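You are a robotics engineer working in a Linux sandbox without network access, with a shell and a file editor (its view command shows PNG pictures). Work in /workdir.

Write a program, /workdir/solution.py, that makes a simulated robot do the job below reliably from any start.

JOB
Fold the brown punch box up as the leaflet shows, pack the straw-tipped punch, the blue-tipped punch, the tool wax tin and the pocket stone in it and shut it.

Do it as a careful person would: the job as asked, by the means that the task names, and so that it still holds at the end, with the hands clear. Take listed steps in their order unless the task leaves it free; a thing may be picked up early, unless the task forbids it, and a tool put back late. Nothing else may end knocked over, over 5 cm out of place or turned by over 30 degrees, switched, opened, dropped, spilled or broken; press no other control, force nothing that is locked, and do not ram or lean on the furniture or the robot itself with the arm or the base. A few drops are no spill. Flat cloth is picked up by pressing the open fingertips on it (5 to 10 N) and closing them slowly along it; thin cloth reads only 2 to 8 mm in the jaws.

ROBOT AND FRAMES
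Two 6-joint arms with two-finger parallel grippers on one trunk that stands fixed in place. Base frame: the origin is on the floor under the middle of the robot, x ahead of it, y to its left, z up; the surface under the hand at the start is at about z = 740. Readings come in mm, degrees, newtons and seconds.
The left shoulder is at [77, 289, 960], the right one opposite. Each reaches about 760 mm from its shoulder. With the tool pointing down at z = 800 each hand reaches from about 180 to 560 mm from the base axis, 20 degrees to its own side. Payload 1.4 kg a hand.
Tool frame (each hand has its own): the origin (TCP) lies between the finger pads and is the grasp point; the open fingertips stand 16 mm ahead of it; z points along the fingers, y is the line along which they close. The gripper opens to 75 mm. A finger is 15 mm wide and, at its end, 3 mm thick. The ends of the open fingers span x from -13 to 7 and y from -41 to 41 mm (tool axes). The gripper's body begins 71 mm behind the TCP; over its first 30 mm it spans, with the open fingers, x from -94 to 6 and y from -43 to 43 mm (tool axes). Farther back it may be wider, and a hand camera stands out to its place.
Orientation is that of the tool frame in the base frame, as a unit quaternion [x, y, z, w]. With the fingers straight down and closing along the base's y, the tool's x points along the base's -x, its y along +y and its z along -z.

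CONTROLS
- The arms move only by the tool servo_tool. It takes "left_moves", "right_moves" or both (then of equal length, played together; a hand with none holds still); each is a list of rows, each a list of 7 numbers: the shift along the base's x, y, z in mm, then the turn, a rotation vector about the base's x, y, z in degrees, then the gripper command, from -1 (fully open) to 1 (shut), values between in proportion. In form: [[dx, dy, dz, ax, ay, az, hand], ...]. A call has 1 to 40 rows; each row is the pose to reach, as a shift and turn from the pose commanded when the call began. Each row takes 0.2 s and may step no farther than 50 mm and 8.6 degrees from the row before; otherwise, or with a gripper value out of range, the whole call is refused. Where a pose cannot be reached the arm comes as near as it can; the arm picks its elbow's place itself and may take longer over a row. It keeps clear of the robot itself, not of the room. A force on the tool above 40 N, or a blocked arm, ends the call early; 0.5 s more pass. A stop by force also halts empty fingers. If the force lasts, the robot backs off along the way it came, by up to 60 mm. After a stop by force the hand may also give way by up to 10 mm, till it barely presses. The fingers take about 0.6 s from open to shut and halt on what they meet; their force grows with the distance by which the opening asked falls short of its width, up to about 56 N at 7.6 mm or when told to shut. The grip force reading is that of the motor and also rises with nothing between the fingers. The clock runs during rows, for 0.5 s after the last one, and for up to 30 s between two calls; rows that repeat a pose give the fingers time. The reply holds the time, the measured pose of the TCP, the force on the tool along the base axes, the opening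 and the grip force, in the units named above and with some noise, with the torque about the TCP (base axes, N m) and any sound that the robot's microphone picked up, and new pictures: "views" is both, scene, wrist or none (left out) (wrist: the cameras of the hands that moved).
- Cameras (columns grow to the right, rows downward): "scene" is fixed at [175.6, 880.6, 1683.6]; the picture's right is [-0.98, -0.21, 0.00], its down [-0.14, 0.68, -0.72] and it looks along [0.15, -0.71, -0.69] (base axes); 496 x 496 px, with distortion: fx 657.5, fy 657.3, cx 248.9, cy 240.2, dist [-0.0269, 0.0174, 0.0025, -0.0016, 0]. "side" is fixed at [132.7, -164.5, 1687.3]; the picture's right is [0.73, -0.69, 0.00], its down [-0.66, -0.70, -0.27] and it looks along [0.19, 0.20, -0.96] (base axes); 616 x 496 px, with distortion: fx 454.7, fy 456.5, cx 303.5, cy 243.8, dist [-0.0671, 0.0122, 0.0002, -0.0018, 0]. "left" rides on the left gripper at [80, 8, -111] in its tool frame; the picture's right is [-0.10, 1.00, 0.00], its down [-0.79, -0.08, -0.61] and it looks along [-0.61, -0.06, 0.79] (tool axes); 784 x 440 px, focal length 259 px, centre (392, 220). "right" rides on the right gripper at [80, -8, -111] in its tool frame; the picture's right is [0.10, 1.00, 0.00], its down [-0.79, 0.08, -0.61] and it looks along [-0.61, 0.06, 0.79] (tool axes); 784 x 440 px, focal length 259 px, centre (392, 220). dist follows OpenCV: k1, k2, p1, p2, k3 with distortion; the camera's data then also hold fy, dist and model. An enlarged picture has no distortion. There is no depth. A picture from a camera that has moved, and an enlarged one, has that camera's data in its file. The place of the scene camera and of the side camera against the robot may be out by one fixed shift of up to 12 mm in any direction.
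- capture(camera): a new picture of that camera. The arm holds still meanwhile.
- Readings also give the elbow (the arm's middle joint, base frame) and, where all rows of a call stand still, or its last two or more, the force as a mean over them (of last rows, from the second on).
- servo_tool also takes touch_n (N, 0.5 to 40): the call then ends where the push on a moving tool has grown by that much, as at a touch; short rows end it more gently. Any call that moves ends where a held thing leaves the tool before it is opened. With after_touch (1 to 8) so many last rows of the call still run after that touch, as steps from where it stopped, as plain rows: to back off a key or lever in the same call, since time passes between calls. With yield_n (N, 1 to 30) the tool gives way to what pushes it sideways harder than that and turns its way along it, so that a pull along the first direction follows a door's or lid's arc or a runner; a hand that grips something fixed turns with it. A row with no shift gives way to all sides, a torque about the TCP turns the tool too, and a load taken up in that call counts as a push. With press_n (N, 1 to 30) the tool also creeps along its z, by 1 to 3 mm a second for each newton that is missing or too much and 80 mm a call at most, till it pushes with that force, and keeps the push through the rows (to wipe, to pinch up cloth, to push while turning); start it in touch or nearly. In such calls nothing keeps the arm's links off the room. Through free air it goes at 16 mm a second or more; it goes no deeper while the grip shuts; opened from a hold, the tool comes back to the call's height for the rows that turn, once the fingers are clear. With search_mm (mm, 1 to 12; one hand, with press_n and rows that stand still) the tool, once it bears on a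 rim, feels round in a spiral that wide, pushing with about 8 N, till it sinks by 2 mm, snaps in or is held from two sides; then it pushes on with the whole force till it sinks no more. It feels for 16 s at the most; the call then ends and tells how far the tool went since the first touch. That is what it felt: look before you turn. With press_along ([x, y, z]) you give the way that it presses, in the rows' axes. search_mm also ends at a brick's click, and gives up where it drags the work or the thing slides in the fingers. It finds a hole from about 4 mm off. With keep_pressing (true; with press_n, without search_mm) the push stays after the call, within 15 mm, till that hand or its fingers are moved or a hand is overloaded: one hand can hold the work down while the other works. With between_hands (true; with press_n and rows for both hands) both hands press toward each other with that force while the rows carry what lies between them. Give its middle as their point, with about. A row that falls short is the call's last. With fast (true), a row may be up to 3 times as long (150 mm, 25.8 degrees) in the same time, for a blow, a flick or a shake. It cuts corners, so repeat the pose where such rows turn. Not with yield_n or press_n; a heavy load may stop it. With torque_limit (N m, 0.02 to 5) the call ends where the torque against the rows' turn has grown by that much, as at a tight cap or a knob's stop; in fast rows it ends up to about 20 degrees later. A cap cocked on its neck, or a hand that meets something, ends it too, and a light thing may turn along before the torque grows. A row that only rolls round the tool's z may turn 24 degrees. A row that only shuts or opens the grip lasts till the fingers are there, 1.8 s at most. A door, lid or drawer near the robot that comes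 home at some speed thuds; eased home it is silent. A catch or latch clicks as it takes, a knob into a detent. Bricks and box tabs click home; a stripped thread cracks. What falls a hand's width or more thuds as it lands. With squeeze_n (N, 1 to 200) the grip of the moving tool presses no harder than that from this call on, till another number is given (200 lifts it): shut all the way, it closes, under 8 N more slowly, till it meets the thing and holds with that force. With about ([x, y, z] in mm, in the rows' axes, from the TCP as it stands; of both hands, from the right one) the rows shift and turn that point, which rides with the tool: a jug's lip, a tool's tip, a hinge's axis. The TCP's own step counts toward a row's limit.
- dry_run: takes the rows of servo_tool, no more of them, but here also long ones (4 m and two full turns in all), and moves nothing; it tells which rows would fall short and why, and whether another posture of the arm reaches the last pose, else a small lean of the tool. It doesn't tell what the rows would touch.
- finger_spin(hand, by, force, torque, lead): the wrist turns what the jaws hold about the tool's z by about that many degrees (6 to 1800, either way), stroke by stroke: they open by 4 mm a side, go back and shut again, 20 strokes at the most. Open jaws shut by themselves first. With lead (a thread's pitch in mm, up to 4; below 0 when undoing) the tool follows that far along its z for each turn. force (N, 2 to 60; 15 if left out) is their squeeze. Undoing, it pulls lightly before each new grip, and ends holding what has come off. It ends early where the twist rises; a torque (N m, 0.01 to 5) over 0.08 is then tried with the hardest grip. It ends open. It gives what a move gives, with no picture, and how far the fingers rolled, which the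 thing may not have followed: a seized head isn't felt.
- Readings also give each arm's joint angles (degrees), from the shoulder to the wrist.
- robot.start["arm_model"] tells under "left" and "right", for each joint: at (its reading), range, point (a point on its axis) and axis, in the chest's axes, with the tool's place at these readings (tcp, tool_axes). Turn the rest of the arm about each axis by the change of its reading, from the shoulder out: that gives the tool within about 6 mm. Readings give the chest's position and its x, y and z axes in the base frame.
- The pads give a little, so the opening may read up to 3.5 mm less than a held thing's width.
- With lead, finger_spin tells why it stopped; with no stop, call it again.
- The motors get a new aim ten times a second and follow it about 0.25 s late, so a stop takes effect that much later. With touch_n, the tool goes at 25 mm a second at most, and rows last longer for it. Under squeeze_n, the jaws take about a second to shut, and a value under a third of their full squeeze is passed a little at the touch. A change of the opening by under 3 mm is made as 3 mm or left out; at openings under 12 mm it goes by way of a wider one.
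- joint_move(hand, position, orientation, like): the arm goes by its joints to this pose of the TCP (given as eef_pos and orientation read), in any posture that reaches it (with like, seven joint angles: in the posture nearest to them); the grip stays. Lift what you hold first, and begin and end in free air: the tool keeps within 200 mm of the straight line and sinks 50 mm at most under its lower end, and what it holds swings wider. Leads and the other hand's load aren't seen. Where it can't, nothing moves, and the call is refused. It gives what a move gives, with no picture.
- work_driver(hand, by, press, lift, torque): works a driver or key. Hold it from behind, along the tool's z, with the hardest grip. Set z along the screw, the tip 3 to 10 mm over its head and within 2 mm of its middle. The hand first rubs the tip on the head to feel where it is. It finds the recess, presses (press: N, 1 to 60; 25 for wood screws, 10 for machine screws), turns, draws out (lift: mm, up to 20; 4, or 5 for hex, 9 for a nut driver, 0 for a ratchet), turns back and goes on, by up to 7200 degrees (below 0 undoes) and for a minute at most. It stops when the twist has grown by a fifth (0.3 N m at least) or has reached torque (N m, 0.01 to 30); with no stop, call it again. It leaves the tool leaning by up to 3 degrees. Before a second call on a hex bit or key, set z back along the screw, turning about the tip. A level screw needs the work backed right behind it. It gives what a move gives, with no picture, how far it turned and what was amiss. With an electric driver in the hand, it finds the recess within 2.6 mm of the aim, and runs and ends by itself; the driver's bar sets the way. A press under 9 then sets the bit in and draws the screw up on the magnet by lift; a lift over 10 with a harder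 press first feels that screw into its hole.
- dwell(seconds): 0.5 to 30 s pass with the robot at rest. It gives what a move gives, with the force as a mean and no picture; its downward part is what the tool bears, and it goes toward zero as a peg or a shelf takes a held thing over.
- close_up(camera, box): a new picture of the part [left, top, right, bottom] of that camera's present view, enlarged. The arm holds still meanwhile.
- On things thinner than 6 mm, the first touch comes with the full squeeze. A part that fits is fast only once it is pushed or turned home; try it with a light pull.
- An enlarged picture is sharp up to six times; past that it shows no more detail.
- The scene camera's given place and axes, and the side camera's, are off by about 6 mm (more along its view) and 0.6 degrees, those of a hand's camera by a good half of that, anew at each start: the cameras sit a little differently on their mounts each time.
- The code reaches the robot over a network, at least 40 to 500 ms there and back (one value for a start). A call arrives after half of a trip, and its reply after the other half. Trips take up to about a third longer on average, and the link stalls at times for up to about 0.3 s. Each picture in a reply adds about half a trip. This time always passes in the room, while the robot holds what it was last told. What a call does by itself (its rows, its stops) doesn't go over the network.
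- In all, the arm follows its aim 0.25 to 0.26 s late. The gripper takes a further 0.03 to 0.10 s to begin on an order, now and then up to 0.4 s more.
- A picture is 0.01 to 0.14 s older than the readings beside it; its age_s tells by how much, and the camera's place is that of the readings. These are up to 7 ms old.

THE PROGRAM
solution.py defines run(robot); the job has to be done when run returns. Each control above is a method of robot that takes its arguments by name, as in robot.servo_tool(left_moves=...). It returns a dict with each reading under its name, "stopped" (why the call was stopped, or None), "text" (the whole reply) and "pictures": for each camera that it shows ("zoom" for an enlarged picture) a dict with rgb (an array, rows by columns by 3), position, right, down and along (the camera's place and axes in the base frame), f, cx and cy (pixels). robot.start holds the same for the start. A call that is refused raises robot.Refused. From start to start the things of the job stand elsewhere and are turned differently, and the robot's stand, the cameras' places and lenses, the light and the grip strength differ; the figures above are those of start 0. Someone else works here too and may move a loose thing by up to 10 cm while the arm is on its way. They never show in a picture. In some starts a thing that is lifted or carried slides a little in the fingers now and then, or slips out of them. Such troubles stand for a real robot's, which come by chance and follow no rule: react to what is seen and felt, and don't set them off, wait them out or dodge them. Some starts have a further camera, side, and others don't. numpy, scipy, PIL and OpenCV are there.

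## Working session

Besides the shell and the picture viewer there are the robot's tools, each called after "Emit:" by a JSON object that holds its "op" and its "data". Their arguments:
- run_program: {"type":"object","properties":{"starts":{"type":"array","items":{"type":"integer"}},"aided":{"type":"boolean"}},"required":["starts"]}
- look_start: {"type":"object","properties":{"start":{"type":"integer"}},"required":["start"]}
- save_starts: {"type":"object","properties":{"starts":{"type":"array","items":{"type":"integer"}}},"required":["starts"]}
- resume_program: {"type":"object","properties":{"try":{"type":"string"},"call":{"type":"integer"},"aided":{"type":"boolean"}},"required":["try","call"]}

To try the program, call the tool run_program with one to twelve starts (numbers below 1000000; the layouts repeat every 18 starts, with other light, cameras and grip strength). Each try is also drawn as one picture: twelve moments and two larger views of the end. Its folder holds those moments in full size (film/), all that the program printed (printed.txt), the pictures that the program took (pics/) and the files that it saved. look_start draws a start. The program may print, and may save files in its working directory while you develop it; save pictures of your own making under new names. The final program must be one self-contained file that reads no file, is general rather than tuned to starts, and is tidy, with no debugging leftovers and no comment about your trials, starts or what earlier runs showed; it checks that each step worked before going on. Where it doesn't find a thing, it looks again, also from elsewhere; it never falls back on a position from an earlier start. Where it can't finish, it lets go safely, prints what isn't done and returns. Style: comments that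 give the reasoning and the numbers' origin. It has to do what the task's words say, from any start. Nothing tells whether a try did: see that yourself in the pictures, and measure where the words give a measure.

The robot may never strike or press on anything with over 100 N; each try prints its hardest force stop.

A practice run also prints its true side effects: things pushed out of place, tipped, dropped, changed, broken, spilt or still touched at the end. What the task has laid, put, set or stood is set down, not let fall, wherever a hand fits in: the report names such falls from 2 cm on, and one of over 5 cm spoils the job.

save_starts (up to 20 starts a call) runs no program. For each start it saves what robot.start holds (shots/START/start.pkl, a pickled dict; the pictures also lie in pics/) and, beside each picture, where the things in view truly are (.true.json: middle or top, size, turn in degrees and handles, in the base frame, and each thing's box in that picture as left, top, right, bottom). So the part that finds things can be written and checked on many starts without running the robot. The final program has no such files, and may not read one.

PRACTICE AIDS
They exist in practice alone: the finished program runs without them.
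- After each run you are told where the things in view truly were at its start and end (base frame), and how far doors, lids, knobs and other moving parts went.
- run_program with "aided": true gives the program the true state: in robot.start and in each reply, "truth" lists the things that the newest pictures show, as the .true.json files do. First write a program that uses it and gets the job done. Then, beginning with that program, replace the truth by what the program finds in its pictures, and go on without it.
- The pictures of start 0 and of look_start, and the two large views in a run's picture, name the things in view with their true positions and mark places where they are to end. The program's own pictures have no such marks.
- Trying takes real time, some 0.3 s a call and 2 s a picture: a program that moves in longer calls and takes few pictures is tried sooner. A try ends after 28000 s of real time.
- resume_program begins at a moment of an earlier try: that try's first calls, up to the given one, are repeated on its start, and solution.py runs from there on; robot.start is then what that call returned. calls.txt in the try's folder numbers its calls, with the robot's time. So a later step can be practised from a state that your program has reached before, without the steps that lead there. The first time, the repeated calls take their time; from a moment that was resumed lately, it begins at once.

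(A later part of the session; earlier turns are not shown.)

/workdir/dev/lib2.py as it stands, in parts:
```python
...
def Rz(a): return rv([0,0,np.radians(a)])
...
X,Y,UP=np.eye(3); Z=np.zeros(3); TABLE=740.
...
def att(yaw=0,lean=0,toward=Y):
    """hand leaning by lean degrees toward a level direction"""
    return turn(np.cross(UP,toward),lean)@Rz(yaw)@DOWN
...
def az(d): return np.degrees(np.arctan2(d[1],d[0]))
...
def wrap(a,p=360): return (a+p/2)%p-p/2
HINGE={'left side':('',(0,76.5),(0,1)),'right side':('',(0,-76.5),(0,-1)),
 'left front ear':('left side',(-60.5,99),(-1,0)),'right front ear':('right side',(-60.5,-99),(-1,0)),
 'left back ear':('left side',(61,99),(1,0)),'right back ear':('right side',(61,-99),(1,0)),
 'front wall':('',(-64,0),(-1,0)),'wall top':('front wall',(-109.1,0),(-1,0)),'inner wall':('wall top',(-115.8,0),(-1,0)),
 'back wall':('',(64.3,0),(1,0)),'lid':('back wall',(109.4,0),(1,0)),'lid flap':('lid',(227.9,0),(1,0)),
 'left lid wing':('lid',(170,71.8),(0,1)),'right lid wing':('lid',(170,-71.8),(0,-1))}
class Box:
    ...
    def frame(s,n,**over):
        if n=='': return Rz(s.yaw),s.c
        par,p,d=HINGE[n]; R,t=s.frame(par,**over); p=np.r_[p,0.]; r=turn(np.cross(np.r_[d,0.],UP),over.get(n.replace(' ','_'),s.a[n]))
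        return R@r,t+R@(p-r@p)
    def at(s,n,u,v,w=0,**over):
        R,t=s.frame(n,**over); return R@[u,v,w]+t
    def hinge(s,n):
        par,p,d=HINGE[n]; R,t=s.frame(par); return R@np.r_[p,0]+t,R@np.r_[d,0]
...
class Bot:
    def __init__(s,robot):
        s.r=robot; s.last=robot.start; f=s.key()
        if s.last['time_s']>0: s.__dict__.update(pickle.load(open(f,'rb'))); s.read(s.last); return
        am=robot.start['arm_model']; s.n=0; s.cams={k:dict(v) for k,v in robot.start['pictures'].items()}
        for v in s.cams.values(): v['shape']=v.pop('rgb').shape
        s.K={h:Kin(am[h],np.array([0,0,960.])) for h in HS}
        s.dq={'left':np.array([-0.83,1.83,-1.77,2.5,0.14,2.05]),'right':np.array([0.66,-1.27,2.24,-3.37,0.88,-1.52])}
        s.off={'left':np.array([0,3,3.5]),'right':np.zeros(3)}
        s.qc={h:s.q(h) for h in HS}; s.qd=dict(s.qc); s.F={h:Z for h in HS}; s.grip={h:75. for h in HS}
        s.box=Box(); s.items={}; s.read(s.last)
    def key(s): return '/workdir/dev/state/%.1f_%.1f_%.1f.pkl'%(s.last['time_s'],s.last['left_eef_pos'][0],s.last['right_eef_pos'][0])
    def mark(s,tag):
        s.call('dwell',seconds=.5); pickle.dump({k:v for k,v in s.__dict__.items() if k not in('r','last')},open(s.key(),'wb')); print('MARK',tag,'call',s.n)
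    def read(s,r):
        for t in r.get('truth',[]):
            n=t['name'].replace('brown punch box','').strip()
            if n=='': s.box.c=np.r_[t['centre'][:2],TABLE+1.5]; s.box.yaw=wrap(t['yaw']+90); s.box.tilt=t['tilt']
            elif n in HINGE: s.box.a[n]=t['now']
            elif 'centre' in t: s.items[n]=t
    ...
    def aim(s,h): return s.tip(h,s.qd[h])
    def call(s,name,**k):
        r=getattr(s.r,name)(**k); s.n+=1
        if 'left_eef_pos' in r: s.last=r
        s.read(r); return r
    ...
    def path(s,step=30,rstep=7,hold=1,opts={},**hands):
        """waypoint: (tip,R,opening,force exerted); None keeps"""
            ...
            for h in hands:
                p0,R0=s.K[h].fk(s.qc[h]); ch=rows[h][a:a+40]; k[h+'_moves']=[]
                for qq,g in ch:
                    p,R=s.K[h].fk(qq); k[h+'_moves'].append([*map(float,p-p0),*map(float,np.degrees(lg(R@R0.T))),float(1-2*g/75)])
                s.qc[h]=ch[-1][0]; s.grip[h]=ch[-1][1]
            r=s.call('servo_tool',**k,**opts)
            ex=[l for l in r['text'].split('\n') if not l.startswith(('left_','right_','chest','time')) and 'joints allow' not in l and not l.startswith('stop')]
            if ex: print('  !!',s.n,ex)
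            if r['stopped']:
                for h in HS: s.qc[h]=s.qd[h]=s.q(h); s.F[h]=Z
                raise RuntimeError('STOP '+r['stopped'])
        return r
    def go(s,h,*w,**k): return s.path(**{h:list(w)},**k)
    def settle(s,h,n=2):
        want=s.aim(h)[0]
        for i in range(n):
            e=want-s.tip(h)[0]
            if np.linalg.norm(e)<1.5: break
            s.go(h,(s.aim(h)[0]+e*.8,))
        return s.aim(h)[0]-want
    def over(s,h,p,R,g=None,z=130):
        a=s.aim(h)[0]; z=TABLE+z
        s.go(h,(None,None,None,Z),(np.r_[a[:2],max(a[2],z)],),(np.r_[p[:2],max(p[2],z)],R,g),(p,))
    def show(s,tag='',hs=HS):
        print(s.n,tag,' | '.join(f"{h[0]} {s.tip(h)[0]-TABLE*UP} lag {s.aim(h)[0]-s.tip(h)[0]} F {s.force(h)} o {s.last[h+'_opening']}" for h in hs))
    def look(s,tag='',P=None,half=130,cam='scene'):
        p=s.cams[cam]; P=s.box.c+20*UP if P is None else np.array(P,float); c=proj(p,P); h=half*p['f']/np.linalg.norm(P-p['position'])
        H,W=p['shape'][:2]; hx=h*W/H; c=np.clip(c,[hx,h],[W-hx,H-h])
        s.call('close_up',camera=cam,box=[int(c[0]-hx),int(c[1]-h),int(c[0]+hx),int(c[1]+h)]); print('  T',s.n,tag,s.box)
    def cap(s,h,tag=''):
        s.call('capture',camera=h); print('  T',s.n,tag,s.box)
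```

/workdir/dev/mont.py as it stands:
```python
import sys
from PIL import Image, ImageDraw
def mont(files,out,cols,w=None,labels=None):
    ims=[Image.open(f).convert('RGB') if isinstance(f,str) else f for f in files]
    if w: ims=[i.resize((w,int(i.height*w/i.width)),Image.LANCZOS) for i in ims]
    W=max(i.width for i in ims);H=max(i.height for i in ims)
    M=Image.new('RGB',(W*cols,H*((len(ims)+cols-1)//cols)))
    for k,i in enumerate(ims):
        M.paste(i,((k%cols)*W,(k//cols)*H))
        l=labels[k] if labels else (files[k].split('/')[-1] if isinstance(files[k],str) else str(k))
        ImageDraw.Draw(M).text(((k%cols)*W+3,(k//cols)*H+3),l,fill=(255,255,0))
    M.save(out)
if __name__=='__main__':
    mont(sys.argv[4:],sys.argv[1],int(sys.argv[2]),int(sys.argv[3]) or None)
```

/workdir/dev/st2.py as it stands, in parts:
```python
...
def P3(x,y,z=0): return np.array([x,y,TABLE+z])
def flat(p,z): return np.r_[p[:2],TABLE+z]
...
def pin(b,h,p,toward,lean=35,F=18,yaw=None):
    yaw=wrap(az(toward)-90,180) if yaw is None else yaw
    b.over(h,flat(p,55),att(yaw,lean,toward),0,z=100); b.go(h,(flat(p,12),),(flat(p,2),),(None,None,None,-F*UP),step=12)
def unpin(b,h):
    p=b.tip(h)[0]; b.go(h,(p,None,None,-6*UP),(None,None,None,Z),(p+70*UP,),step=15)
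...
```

```bash
cd /workdir; ls runs/002_start14/pics runs/003_start2/pics | head -60; cat runs/025_start13/calls.txt | tail -5; cat shots/13/pics/*scene*.true.json 2>/dev/null | head -c 5000; ls shots/13 shots/13/pics
```

```text
runs/002_start14/pics:
000_left.json
000_left.png
000_right.json
000_right.png
000_scene.json
000_scene.png
000_side.json
000_side.png
001_zoom.json
001_zoom.png
002_zoom.json
002_zoom.png
003_zoom.json
003_zoom.png
004_zoom.json
004_zoom.png
005_zoom.json
005_zoom.png
006_zoom.json
006_zoom.png
007_zoom.json
007_zoom.png
008_zoom.json
008_zoom.png
009_zoom.json
009_zoom.png
010_zoom.json
010_zoom.png
011_zoom.json
011_zoom.png
012_zoom.json
012_zoom.png
013_zoom.json
013_zoom.png

runs/003_start2/pics:
000_left.json
000_left.png
000_right.json
000_right.png
000_scene.json
000_scene.png
000_side.json
000_side.png
002_zoom.json
002_zoom.png
003_zoom.json
003_zoom.png
004_zoom.json
004_zoom.png
005_zoom.json
005_zoom.png
006_zoom.json
006_zoom.png
007_zoom.json
007_zoom.png
008_zoom.json
008_zoom.png
009_zoom.json
188 366.8 s capture
189 370.4 s servo_tool
190 373.5 s servo_tool
191 373.6 s close_up
192 374.7 s dwell
{"time_s": 0.0, "things": [{"name": "brown punch box", "centre": [360.0, -50.0, 741.0], "size": [153.0, 128.0, 3.0], "yaw": -93.0, "tilt": 0, "foot_top_z": [740.0, 743.0], "box": [209, 207, 288, 264]}, {"name": "straw-tipped punch", "centre": [471.0, 128.0, 749.0], "size": [116.0, 19.0, 19.0], "yaw": -31.0, "tilt": 0, "foot_top_z": [740.0, 759.0], "box": [233, 294, 288, 307]}, {"name": "brown punch box inside", "top": [361.0, -50.0, 743.0], "size": [126.0, 91.0], "yaw": -93.0}, {"name": "blue-tipped punch", "centre": [395.0, 243.0, 748.0], "size": [95.0, 17.0, 17.0], "yaw": -146.0, "tilt": 0, "foot_top_z": [740.0, 757.0], "box": [318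, 300, 332, 339]}, {"name": "tool wax tin", "centre": [406.0, -231.0, 749.0], "size": [45.0, 45.0, 18.0], "yaw": -53.0, "tilt": 0, "foot_top_z": [740.0, 758.0], "box": [182, 195, 199, 210]}, {"name": "pocket stone", "centre": [499.0, -212.0, 748.0], "size": [60.0, 22.0, 16.0], "yaw": -100.0, "tilt": 0, "foot_top_z": [740.0, 756.0], "box": [155, 211, 172, 232]}, {"name": "brown punch box right side", "centre": [354.0, -149.0, 741.0], "moves": "turns", "axis": [-1.0, 0.06, 0.0], "pivot": [355.0, -126.0, 741.0], "now": -0.0, "shut_open": [90.0, 0.0], "box": [200, 199, 249, 226]}, {"name": "brown punch box left front ear", "centre": [276.0, 54.0, 741.0], "handles": [[253.0, 46.0, 741.0]], "moves": "turns", "axis": [0.06, 1.0, 0.0], "pivot": [305.0, 53.0, 741.0], "now": -0.0, "shut_open": [90.0, 0.0], "box": [287, 232, 313, 252]}, {"name": "brown punch box left side", "centre": [365.0, 49.0, 741.0], "moves": "turns", "axis": [1.0, -0.06, 0.0], "pivot": [364.0, 26.0, 741.0], "now": -0.0, "shut_open": [90.0, 0.0], "box": [246, 241, 299, 277]}, {"name": "brown punch box right back ear", "centre": [440.0, -154.0, 741.0], "handles": [[459.0, -150.0, 741.0]], "moves": "turns", "axis": [-0.06, -1.0, 0.0], "pivot": [415.0, -153.0, 741.0], "now": 0.0, "shut_open": [90.0, 0.0], "box": [185, 217, 209, 234]}, {"name": "brown punch box right front ear", "centre": [265.0, -144.0, 741.0], "handles": [[243.0, -138.0, 741.0]], "moves": "turns", "axis": [0.06, 1.0, 0.0], "pivot": [294.0, -146.0, 741.0], "now": -0.0, "shut_open": [90.0, 0.0], "box": [240, 193, 265, 207]}, {"name": "brown punch box left back ear", "centre": [451.0, 44.0, 741.0], "handles": [[470.0, 34.0, 741.0]], "moves": "turns", "axis": [-0.06, -1.0, 0.0], "pivot": [426.0, 46.0, 741.0], "now": 0.0, "shut_open": [90.0, 0.0], "box":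 [227, 264, 256, 284]}, {"name": "brown punch box front wall", "centre": [273.0, -45.0, 741.0], "moves": "turns", "axis": [0.06, 1.0, 0.0], "pivot": [296.0, -46.0, 741.0], "now": -0.0, "shut_open": [90.0, 0.0], "box": [250, 200, 302, 241]}, {"name": "brown punch box back wall", "centre": [446.0, -55.0, 741.0], "moves": "turns", "axis": [-0.06, -1.0, 0.0], "pivot": [424.0, -54.0, 741.0], "now": -0.0, "shut_open": [90.0, 0.0], "box": [193, 227, 245, 273]}, {"name": "brown punch box wall top", "centre": [247.0, -44.0, 741.0], "moves": "turns", "axis": [0.06, 1.0, 0.0], "pivot": [251.0, -44.0, 741.0], "now": -0.0, "shut_open": [90.0, 0.0], "box": [265, 200, 303, 233]}, {"name": "brown punch box inner wall", "centre": [222.0, -42.0, 741.0], "handles": [[208.0, -42.0, 741.0]], "moves": "turns", "axis": [0.06, 1.0, 0.0], "pivot": [244.0, -44.0, 741.0], "now": -0.0, "shut_open": [90.0, 0.0], "box": [266, 196, 314, 232]}]}shots/13:
pics
start.pkl

shots/13/pics:
000_left.json
000_left.png
000_left.true.json
000_right.json
000_right.png
000_right.true.json
000_scene.json
000_scene.png
000_scene.true.json
000_side.json
000_side.png
000_side.true.json
```

View /workdir/dev/blank.png

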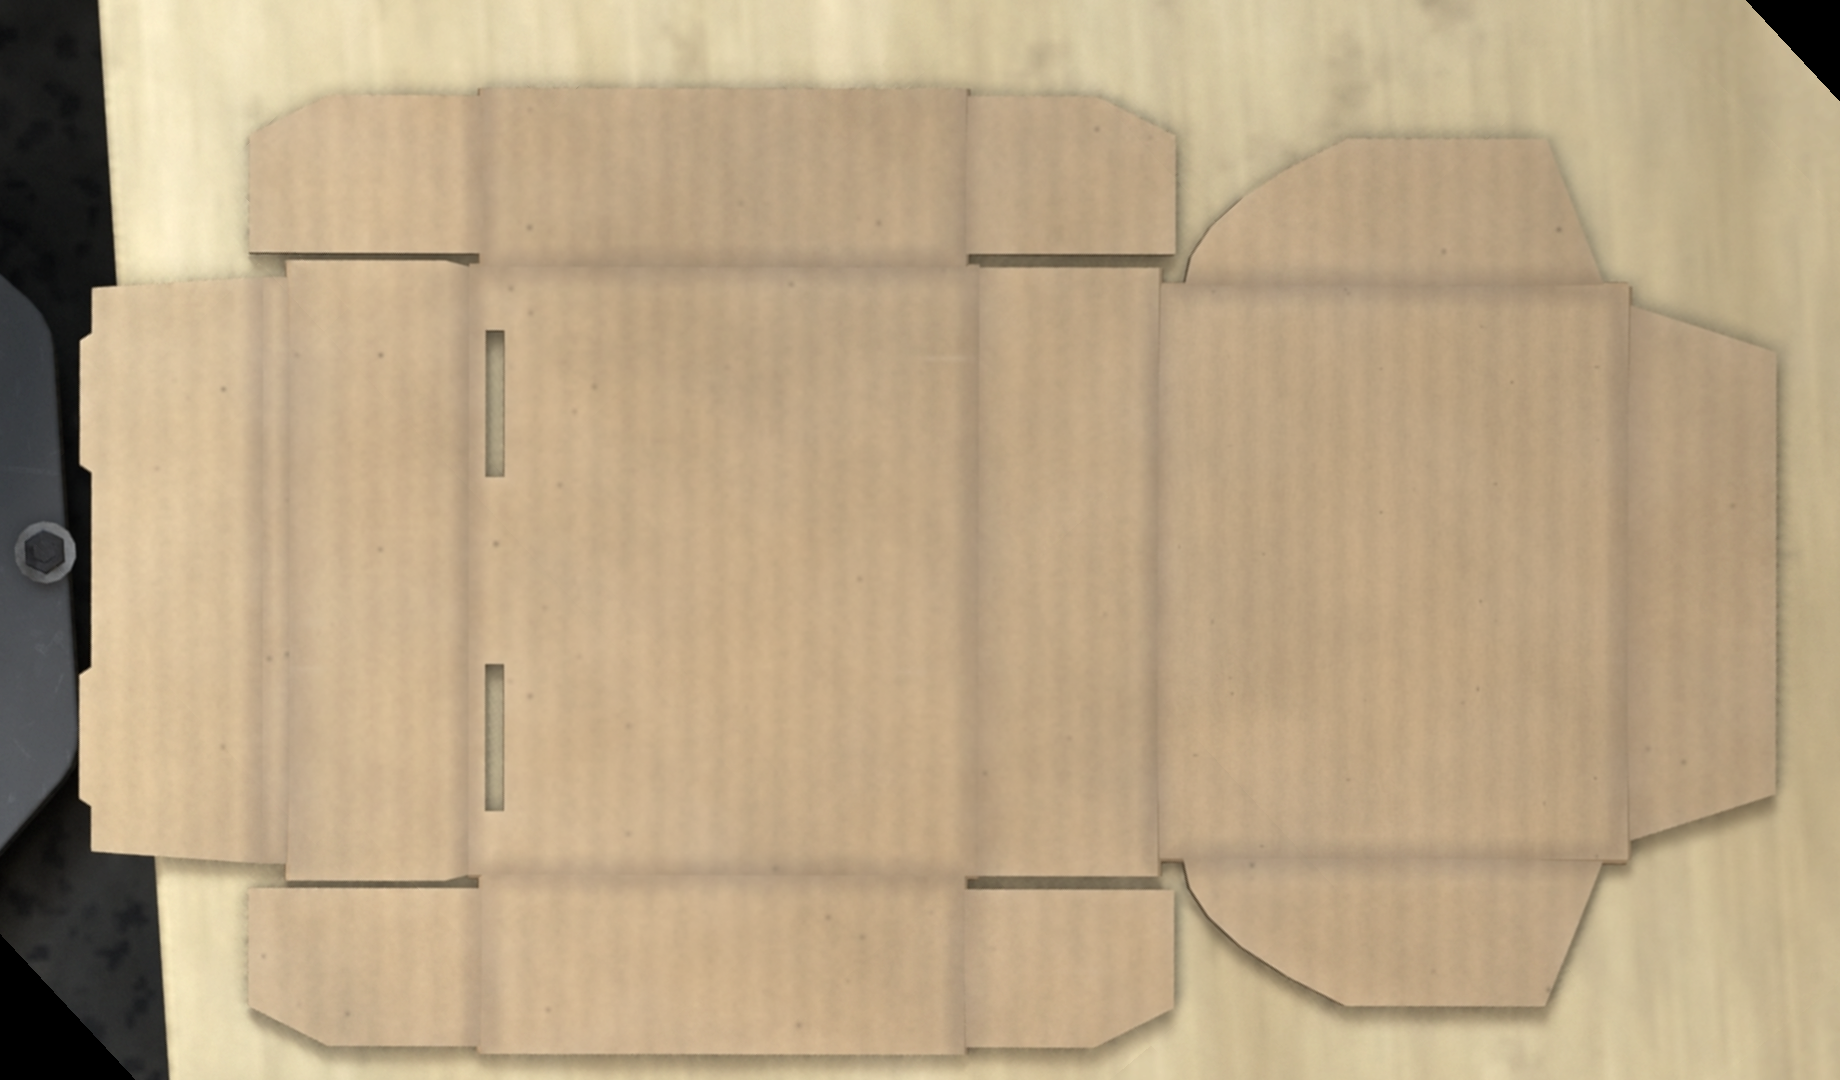

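```bash
cd /workdir; python3 dev/mont.py dev/m1.png 4 450 runs/002_start14/pics/0{01,02,03,04,05,06,07,08,09,10,11,12}_zoom.png
```

```text
(no output)
```

View /workdir/dev/m1.png

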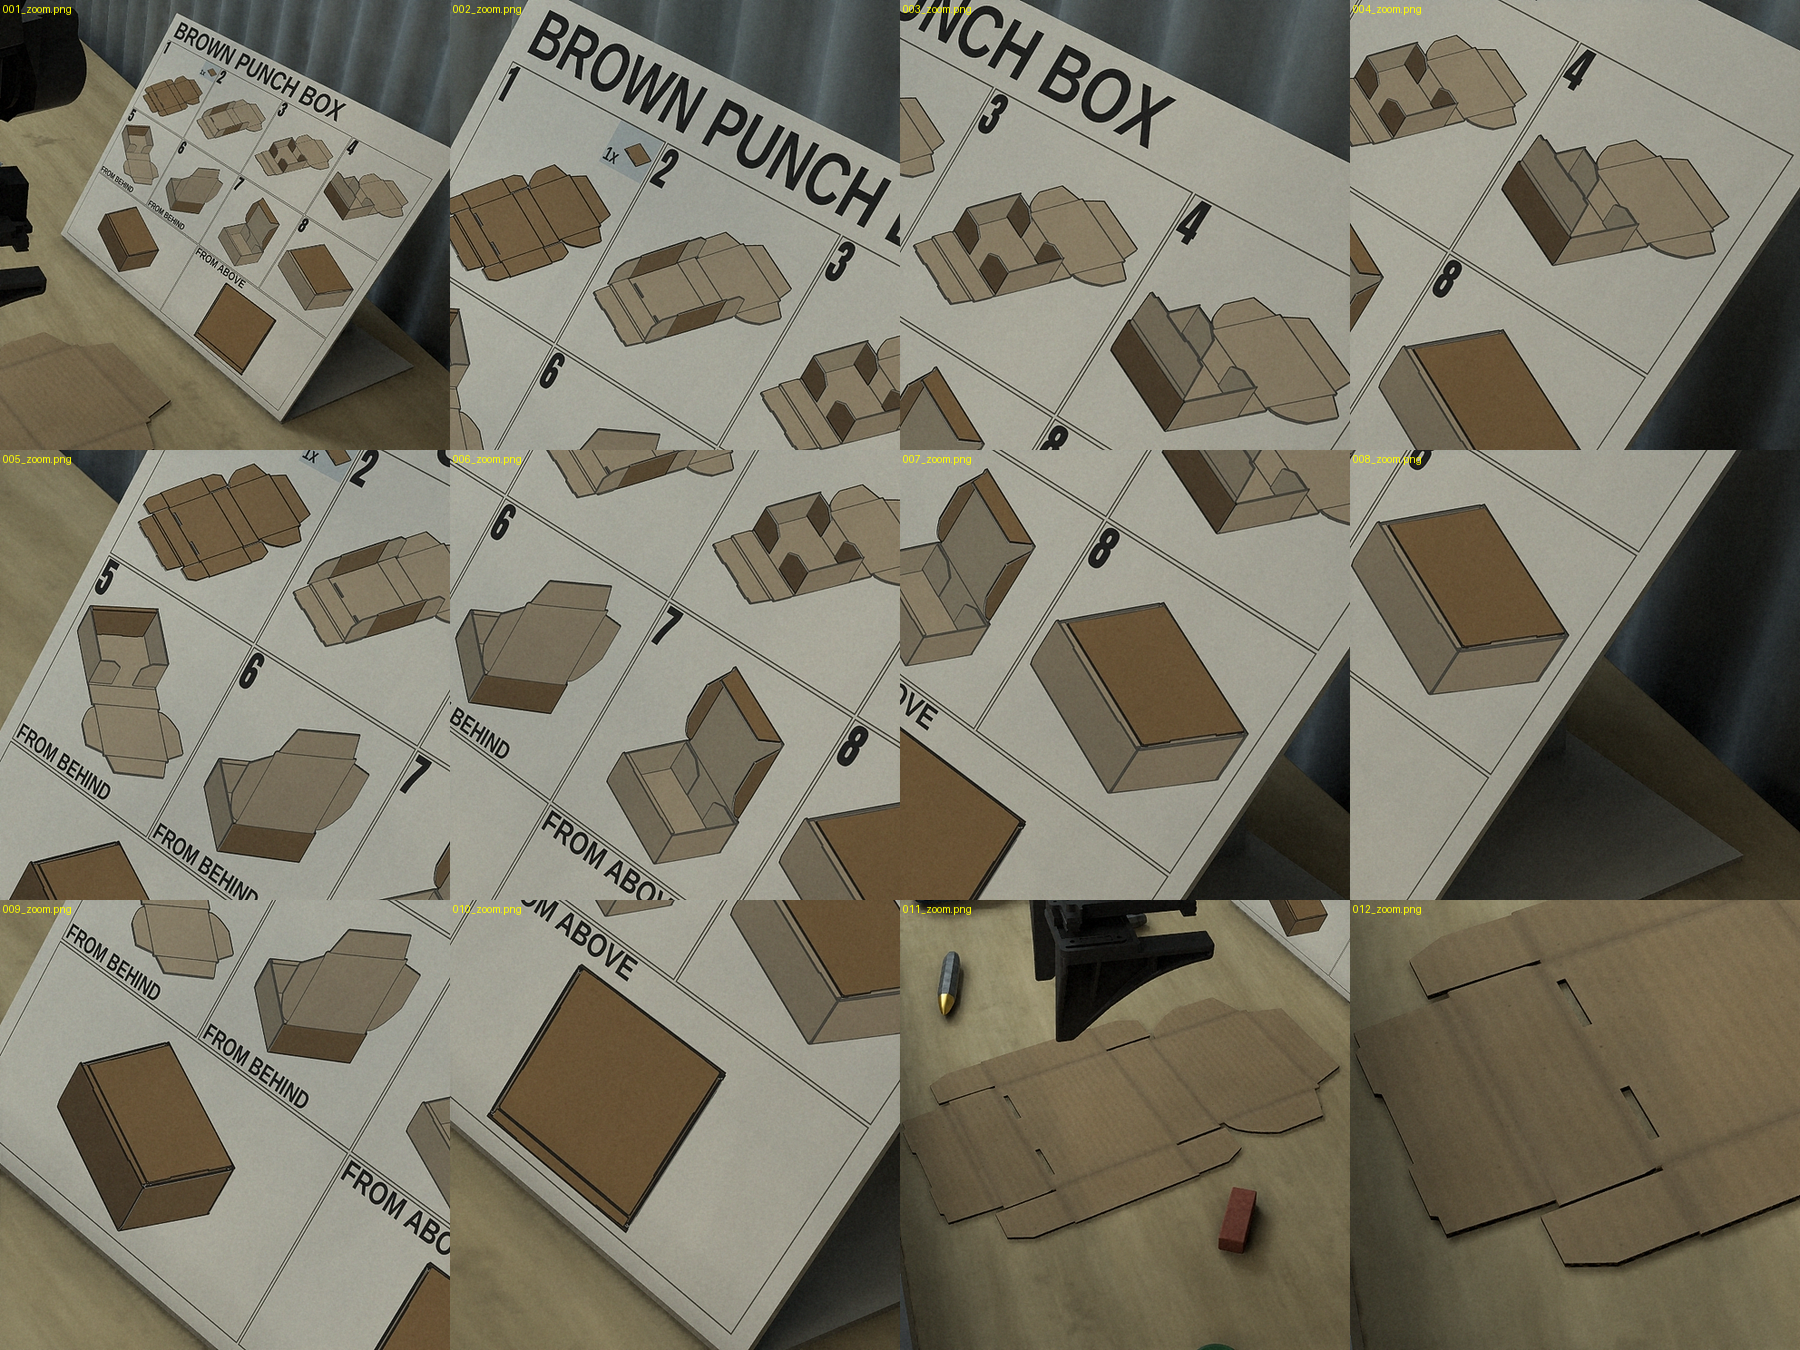

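```bash
cd /workdir; python3 - <<'E'
s=open('dev/lib2.py').read()
s=s.replace("""            if r['stopped']:
""","""            if r['stopped'] or 'out of reach' in r['text']:
""").replace("raise RuntimeError('STOP '+r['stopped'])","raise RuntimeError('STOP '+str(r['stopped']))")
open('dev/lib2.py','w').write(s)
E
cat > dev/st3.py <<'E'
from st2 import *
def J1(h,p): return az(p-[60,300 if h=='left' else -300,0])
def turnbox(b,h,name,c,yaw):
    B=b.box; H,out=B.hinge(name); y0=wrap(az(out)-90,180); R=att(y0,90-B.a[name],out); v=np.sign(HINGE[name][1][1])
    p=B.at(name,0,v*100)
    b.over(h,p+45*UP,R,36,z=100); e=b.settle(h); b.go(h,(p+e,),step=12); b.go(h,(None,None,0),hold=4,opts=dict(squeeze_n=25)); b.cap(h,'pinched')
    for it in range(2):
        p,R=b.aim(h); d=np.r_[c-B.c[:2],0]; dy=wrap(yaw-B.yaw); m=B.at('',52,0); d=d+(Rz(dy)-np.eye(3))@(m-B.c)
        b.go(h,*[(m+d*k+Rz(dy*k)@(p-m),Rz(dy*k)@R) for k in np.linspace(0,1,9 if it==0 else 2)[1:]],step=15,hold=2); b.cap(h,'turned')
    b.go(h,(None,None,25),hold=3,opts=dict(squeeze_n=200)); b.go(h,(b.aim(h)[0]+80*UP,)); b.cap(h,'free')
def ear(b,name,top=145,F=1.8):
    B=b.box; side=HINGE[name][0]; su,sv=HINGE[name][2][0],np.sign(HINGE[name][1][1]); u0=HINGE[name][1][0]
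    H,d=B.hinge(name); inw=-B.hinge(side)[1]; h='left' if d[1]>0 else 'right'; key=name.replace(' ','_')
    sg=np.sign(np.cross(d,inw)[2]); j=J1(h,H); mid=az(d)+sg*90; phi0=j+wrap(mid-j,180)-sg*90
    def W(a,w=-5,z=0,f=0):
        R,t=B.frame(name,**{key:a})
        return (B.at(name,u0+su*36,sv*101,w,**{key:a})+z*UP,att(np.clip(phi0+sg*a,j-100,j+100)),0,f*R[:,2])
    a=B.a[name]; p,R=W(a,-16,45)[:2]
    b.over(h,p,R,0,z=80); b.go(h,W(a,-16),step=15)
    b.go(h,*[W(x,f=F) for x in np.linspace(a,top,12)],step=8); b.call('dwell',seconds=2); b.cap(h,'over'); b.show('',[h])
    b.go(h,*[W(x,-8) for x in np.linspace(top,70,6)],W(70,-8,55),step=10); b.cap(h,'rest')
E
cat > solution.py <<'E'
import sys; sys.path.insert(0,'/workdir/dev')
from st3 import *
def run(robot):
    b=Bot(robot); B=b.box
    b.over('left',P3(330,260,150),att(0))
    turnbox(b,'right','right side',[385,-50],90); b.look(); b.mark('P2')
    b.go('right',(flat(B.at('',-120,0),130),att(0)))
    pin(b,'right',B.at('',-85,0),-Y,25,12)
    ear(b,'right back ear'); ear(b,'left back ear'); b.look()
    unpin(b,'right'); pin(b,'left',B.at('',100,0),Y,25,12)
    ear(b,'right front ear'); ear(b,'left front ear'); b.look(); unpin(b,'left'); b.mark('ears')
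E
```

```text
(no output)
```

Emit:
{"op": "resume_program", "data": {"try": "025_start13", "call": 126, "aided": true}}

```text
start 13: the program crashed; ended at 217 s after 0 calls; force stops 0; side effects: none; picture: runs/026_start13/film.png
truly, at the start (base frame, mm): brown punch box middle [360.0, -50.0, 741.0], turned -93.0 degrees; straw-tipped punch middle [471.0, 128.0, 749.0], turned -31.0 degrees; brown punch box inside top [361.0, -50.0, 743.0], turned -93.0 degrees; blue-tipped punch middle [395.0, 243.0, 748.0], turned -146.0 degrees; tool wax tin middle [406.0, -231.0, 749.0], turned -53.0 degrees; pocket stone middle [499.0, -212.0, 748.0], turned -100.0 degrees; brown punch box right side middle [354.0, -149.0, 741.0], turned to -0.0 degrees (shut 90.0, open 0.0); brown punch box left front ear middle [276.0, 54.0, 741.0], turned to -0.0 degrees (shut 90.0, open 0.0); brown punch box left side middle [365.0, 49.0, 741.0], turned to -0.0 degrees (shut 90.0, open 0.0); brown punch box right back ear middle [440.0, -154.0, 741.0], turned to 0.0 degrees (shut 90.0, open 0.0); brown punch box right front ear middle [265.0, -144.0, 741.0], turned to -0.0 degrees (shut 90.0, open 0.0); brown punch box left back ear middle [451.0, 44.0, 741.0], turned to 0.0 degrees (shut 90.0, open 0.0); brown punch box front wall middle [273.0, -45.0, 741.0], turned to -0.0 degrees (shut 90.0, open 0.0); brown punch box back wall middle [446.0, -55.0, 741.0], turned to -0.0 degrees (shut 90.0, open 0.0); brown punch box wall top middle [247.0, -44.0, 741.0], turned to -0.0 degrees (shut 90.0, open 0.0); brown punch box inner wall middle [222.0, -42.0, 741.0], turned to -0.0 degrees (shut 90.0, open 0.0)
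truly, at the end (base frame, mm): brown punch box middle [355.0, 0.0, 741.0], turned -90.0 degrees; straw-tipped punch middle [528.0, 226.0, 749.0], turned -1.0 degrees; brown punch box inside top [356.0, 0.0, 743.0], turned -90.0 degrees; blue-tipped punch middle [537.0, 281.0, 748.0], turned -180.0 degrees; tool wax tin middle [505.0, -331.0, 749.0], turned -53.0 degrees; pocket stone middle [521.0, -241.0, 748.0], turned -179.0 degrees; brown punch box right side middle [354.0, -79.0, 764.0], turned to 81.7 degrees (shut 90.0, open 0.0); brown punch box left side middle [355.0, 80.0, 764.0], turned to 81.4 degrees (shut 90.0, open 0.0); brown punch box right front ear middle [265.0, -79.0, 764.0], turned to -0.8 degrees (shut 90.0, open 0.0); brown punch box front wall middle [268.0, 1.0, 742.0], turned to 0.0 degrees (shut 90.0, open 0.0); brown punch box right back ear middle [440.0, -80.0, 764.0], turned to -0.9 degrees (shut 90.0, open 0.0); brown punch box back wall middle [442.0, 0.0, 742.0], turned to 0.1 degrees (shut 90.0, open 0.0); brown punch box left front ear middle [266.0, 81.0, 764.0], turned to -1.0 degrees (shut 90.0, open 0.0); brown punch box left back ear middle [441.0, 80.0, 764.0], turned to -1.0 degrees (shut 90.0, open 0.0); brown punch box wall top middle [242.0, 1.0, 742.0], turned to -0.0 degrees (shut 90.0, open 0.0); brown punch box inner wall middle [217.0, 1.0, 742.0], turned to -0.0 degrees (shut 90.0, open 0.0)
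truly, parts that move: brown punch box right side turns from 90 (shut) to 0 (open) degrees: -0 at the start, -0 to 138.8 on the way, 81.7 at the end; brown punch box left front ear turns from 90 (shut) to 0 (open) degrees: -0 at the start, -7.9 to 0.2 on the way, -1 at the end; brown punch box left side turns from 90 (shut) to 0 (open) degrees: -0 at the start, -0 to 138.2 on the way, 81.4 at the end; brown punch box right back ear turns from 90 (shut) to 0 (open) degrees: 0 at the start, -9.2 to 0.3 on the way, -0.9 at the end; brown punch box right front ear turns from 90 (shut) to 0 (open) degrees: -0 at the start, -9.2 to 0.1 on the way, -0.8 at the end; brown punch box left back ear turns from 90 (shut) to 0 (open) degrees: 0 at the start, -7.8 to 0.3 on the way, -1 at the end; brown punch box front wall turns from 90 (shut) to 0 (open) degrees: -0 at the start, -0 to -0 on the way, 0 at the end; brown punch box back wall turns from 90 (shut) to 0 (open) degrees: -0 at the start, -0 to 0.1 on the way, 0.1 at the end
Traceback (most recent call last):
  File "solution.py", line 4, in run
    b=Bot(robot); B=b.box
  File "/workdir/dev/lib2.py", line 40, in __init__
    if s.last['time_s']>0: s.__dict__.update(pickle.load(open(f,'rb'))); s.read(s.last); return
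                                                         ~~~~^^^^^^^^
FileNotFoundError: [Errno 2] No such file or directory: '/workdir/dev/state/217.4_351.1_353.1.pkl'
```

```bash
cd /workdir; sed -n 122,129p runs/025_start13/calls.txt; ls -t dev/state | head -5
```

```text
122 211.3 s capture
123 212.8 s servo_tool
124 216.2 s servo_tool
125 216.3 s close_up
126 217.4 s dwell
127 219.6 s servo_tool
128 222.4 s servo_tool
129 224.9 s servo_tool
374.7_413.3_323.7.pkl
217.4_351.0_353.2.pkl
94.4_352.8_354.4.pkl
```

```bash
cd /workdir; python3 - <<'E'
s=open('dev/lib2.py').read()
s=s.replace("s.last=robot.start; f=s.key()\n","s.last=robot.start; import glob; num=lambda f:np.array(os.path.basename(f)[:-4].split('_'),float); f=min(glob.glob('/workdir/dev/state/*.pkl'),key=lambda f:np.abs(num(f)-num(s.key())).sum())\n")
open('dev/lib2.py','w').write(s)
E
```

```text
(no output)
```

Emit:
{"op": "resume_program", "data": {"try": "025_start13", "call": 126, "aided": true}}

```text
start 13: the program ran to its end; ended at 337 s after 53 calls; force stops 0; side effects: none; picture: runs/027_start13/film.png
truly, at the start (base frame, mm): brown punch box middle [360.0, -50.0, 741.0], turned -93.0 degrees; straw-tipped punch middle [471.0, 128.0, 749.0], turned -31.0 degrees; brown punch box inside top [361.0, -50.0, 743.0], turned -93.0 degrees; blue-tipped punch middle [395.0, 243.0, 748.0], turned -146.0 degrees; tool wax tin middle [406.0, -231.0, 749.0], turned -53.0 degrees; pocket stone middle [499.0, -212.0, 748.0], turned -100.0 degrees; brown punch box right side middle [354.0, -149.0, 741.0], turned to -0.0 degrees (shut 90.0, open 0.0); brown punch box left front ear middle [276.0, 54.0, 741.0], turned to -0.0 degrees (shut 90.0, open 0.0); brown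 punch box left side middle [365.0, 49.0, 741.0], turned to -0.0 degrees (shut 90.0, open 0.0); brown punch box right back ear middle [440.0, -154.0, 741.0], turned to 0.0 degrees (shut 90.0, open 0.0); brown punch box right front ear middle [265.0, -144.0, 741.0], turned to -0.0 degrees (shut 90.0, open 0.0); brown punch box left back ear middle [451.0, 44.0, 741.0], turned to 0.0 degrees (shut 90.0, open 0.0); brown punch box front wall middle [273.0, -45.0, 741.0], turned to -0.0 degrees (shut 90.0, open 0.0); brown punch box back wall middle [446.0, -55.0, 741.0], turned to -0.0 degrees (shut 90.0, open 0.0); brown punch box wall top middle [247.0, -44.0, 741.0], turned to -0.0 degrees (shut 90.0, open 0.0); brown punch box inner wall middle [222.0, -42.0, 741.0], turned to -0.0 degrees (shut 90.0, open 0.0)
truly, at the end (base frame, mm): brown punch box middle [381.0, -51.0, 742.0], turned 0.0 degrees; straw-tipped punch middle [528.0, 226.0, 749.0], turned -1.0 degrees; brown punch box inside top [381.0, -49.0, 743.0], turned 0.0 degrees; blue-tipped punch middle [537.0, 281.0, 748.0], turned -180.0 degrees; tool wax tin middle [505.0, -331.0, 749.0], turned -53.0 degrees; pocket stone middle [521.0, -241.0, 748.0], turned -179.0 degrees; brown punch box left front ear middle [325.0, -115.0, 772.0], turned to 83.6 degrees (shut 90.0, open 0.0); brown punch box back wall middle [380.0, 36.0, 742.0], turned to -0.0 degrees (shut 90.0, open 0.0); brown punch box left back ear middle [321.0, 14.0, 771.0], turned to 81.2 degrees (shut 90.0, open 0.0); brown punch box right back ear middle [441.0, 13.0, 771.0], turned to 84.3 degrees (shut 90.0, open 0.0); brown punch box lid middle [380.0, 118.0, 742.0], turned to 0.2 degrees (shut 90.0, open 0.0); brown punch box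 left side middle [297.0, -51.0, 763.0], turned to 72.0 degrees (shut 90.0, open 0.0); brown punch box front wall middle [381.0, -137.0, 742.0], turned to -0.0 degrees (shut 90.0, open 0.0); brown punch box wall top middle [381.0, -163.0, 742.0], turned to 0.2 degrees (shut 90.0, open 0.0); brown punch box inner wall middle [381.0, -189.0, 742.0], turned to -0.0 degrees (shut 90.0, open 0.0); brown punch box left lid wing middle [291.0, 120.0, 742.0], turned to 0.0 degrees (shut 90.0, open 0.0)
truly, parts that move: brown punch box right side turns from 90 (shut) to 0 (open) degrees: -0 at the start, -0 to 83 on the way, 69.8 at the end; brown punch box left front ear turns from 90 (shut) to 0 (open) degrees: -0 at the start, -1 to 148.2 on the way, 83.6 at the end; brown punch box left side turns from 90 (shut) to 0 (open) degrees: -0 at the start, -0 to 81.4 on the way, 72 at the end; brown punch box right back ear turns from 90 (shut) to 0 (open) degrees: 0 at the start, -0.9 to 149.8 on the way, 84.3 at the end; brown punch box right front ear turns from 90 (shut) to 0 (open) degrees: -0 at the start, -0.8 to 146.3 on the way, 82.2 at the end; brown punch box left back ear turns from 90 (shut) to 0 (open) degrees: 0 at the start, -1 to 144.4 on the way, 81.2 at the end; brown punch box front wall turns from 90 (shut) to 0 (open) degrees: -0 at the start, -0 to 0.7 on the way, -0 at the end; brown punch box back wall turns from 90 (shut) to 0 (open) degrees: -0 at the start, -0.6 to 0.1 on the way, -0 at the end
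  T 132 pinched box [354.   0.] yaw 0 tilt 0 ls=81 rs=82 lfe=-1 rfe=-1 lbe=-1 rbe=-1
  T 134 turned box [378. -52.] yaw 89 tilt 0 ls=81 rs=82 lfe=-1 rfe=-1 lbe=-1 rbe=-1 fw=1
  T 136 turned box [381. -50.] yaw 90 tilt 1 ls=81 rs=83 lfe=-1 rfe=-1 lbe=-1 rbe=-1 fw=1
  T 139 free box [381. -51.] yaw 90 tilt 0 ls=81 rs=82 lfe=-1 rfe=-1 lbe=-1 rbe=-1 fw=1
  T 140  box [381. -51.] yaw 90 tilt 0 ls=81 rs=82 lfe=-1 rfe=-1 lbe=-1 rbe=-1 fw=1
MARK P2 call 141
  T 149 over box [381. -51.] yaw 90 tilt 0 ls=81 rs=68 lfe=-1 rfe=-1 lbe=-1 rbe=150
149  l [442.7 -17.1  26.6] lag [-6.2  0.4  2.7] F [ 1.9 -0.5  0.1] o 0.0
  T 151 rest box [381. -51.] yaw 90 tilt 0 ls=81 rs=68 lfe=-1 rfe=-1 lbe=-1 rbe=84
  T 156 over box [381. -51.] yaw 90 tilt 0 ls=81 rs=68 lfe=-1 rfe=-1 lbe=144 rbe=84
156  l [318.9 -19.3  31.1] lag [ 6.4  2.7 -1.7] F [-0.5  1.8  0.9] o 0.0
  T 158 rest box [381. -51.] yaw 90 tilt 0 ls=80 rs=68 lfe=-1 rfe=-1 lbe=81 rbe=84
  T 159  box [381. -51.] yaw 90 tilt 0 ls=80 rs=68 lfe=-1 rfe=-1 lbe=81 rbe=84
  T 167 over box [381. -51.] yaw 90 tilt 0 ls=80 rs=69 lfe=-1 rfe=146 lbe=81 rbe=84
167  r [448.6 -81.8  31.6] lag [-5.5 -3.1  1.6] F [ 0.2  0.8 -0.3] o 0.0
  T 169 rest box [381. -51.] yaw 90 tilt 0 ls=80 rs=70 lfe=-1 rfe=82 lbe=81 rbe=84
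  T 174 over box [381. -51.] yaw 90 tilt 0 ls=72 rs=70 lfe=148 rfe=82 lbe=81 rbe=84
174  r [318.3 -85.   30.6] lag [ 6.5  0.1 -0.8] F [ 0.3 -1.8  0.4] o 0.0
  T 176 rest box [381. -51.] yaw 90 tilt 0 ls=72 rs=70 lfe=84 rfe=82 lbe=81 rbe=84
  T 177  box [381. -51.] yaw 90 tilt 0 ls=72 rs=70 lfe=84 rfe=82 lbe=81 rbe=84
MARK ears call 179
```

```bash
cd /workdir; ls runs/027_start13/pics | grep png | tr '\n' ' '; cat > dev/last.sh <<'E'
#!/bin/bash
# usage: last.sh cols width pattern...  -> montage of the newest run's pictures
d=$(ls -d /workdir/runs/* | sort | tail -1); c=$1; w=$2; shift 2; f=""
for p in "$@"; do f="$f $(ls $d/pics/$p.png)"; done
python3 /workdir/dev/mont.py /workdir/dev/m1.png $c $w $f
E
chmod +x dev/last.sh; dev/last.sh 3 600 '*zoom' '*left'
```

```text
164_right.png 166_right.png 168_right.png 171_right.png 172_zoom.png 183_left.png 185_left.png 191_left.png 193_left.png 194_zoom.png 203_right.png 206_right.png 211_right.png 214_right.png 215_zoom.png 
```

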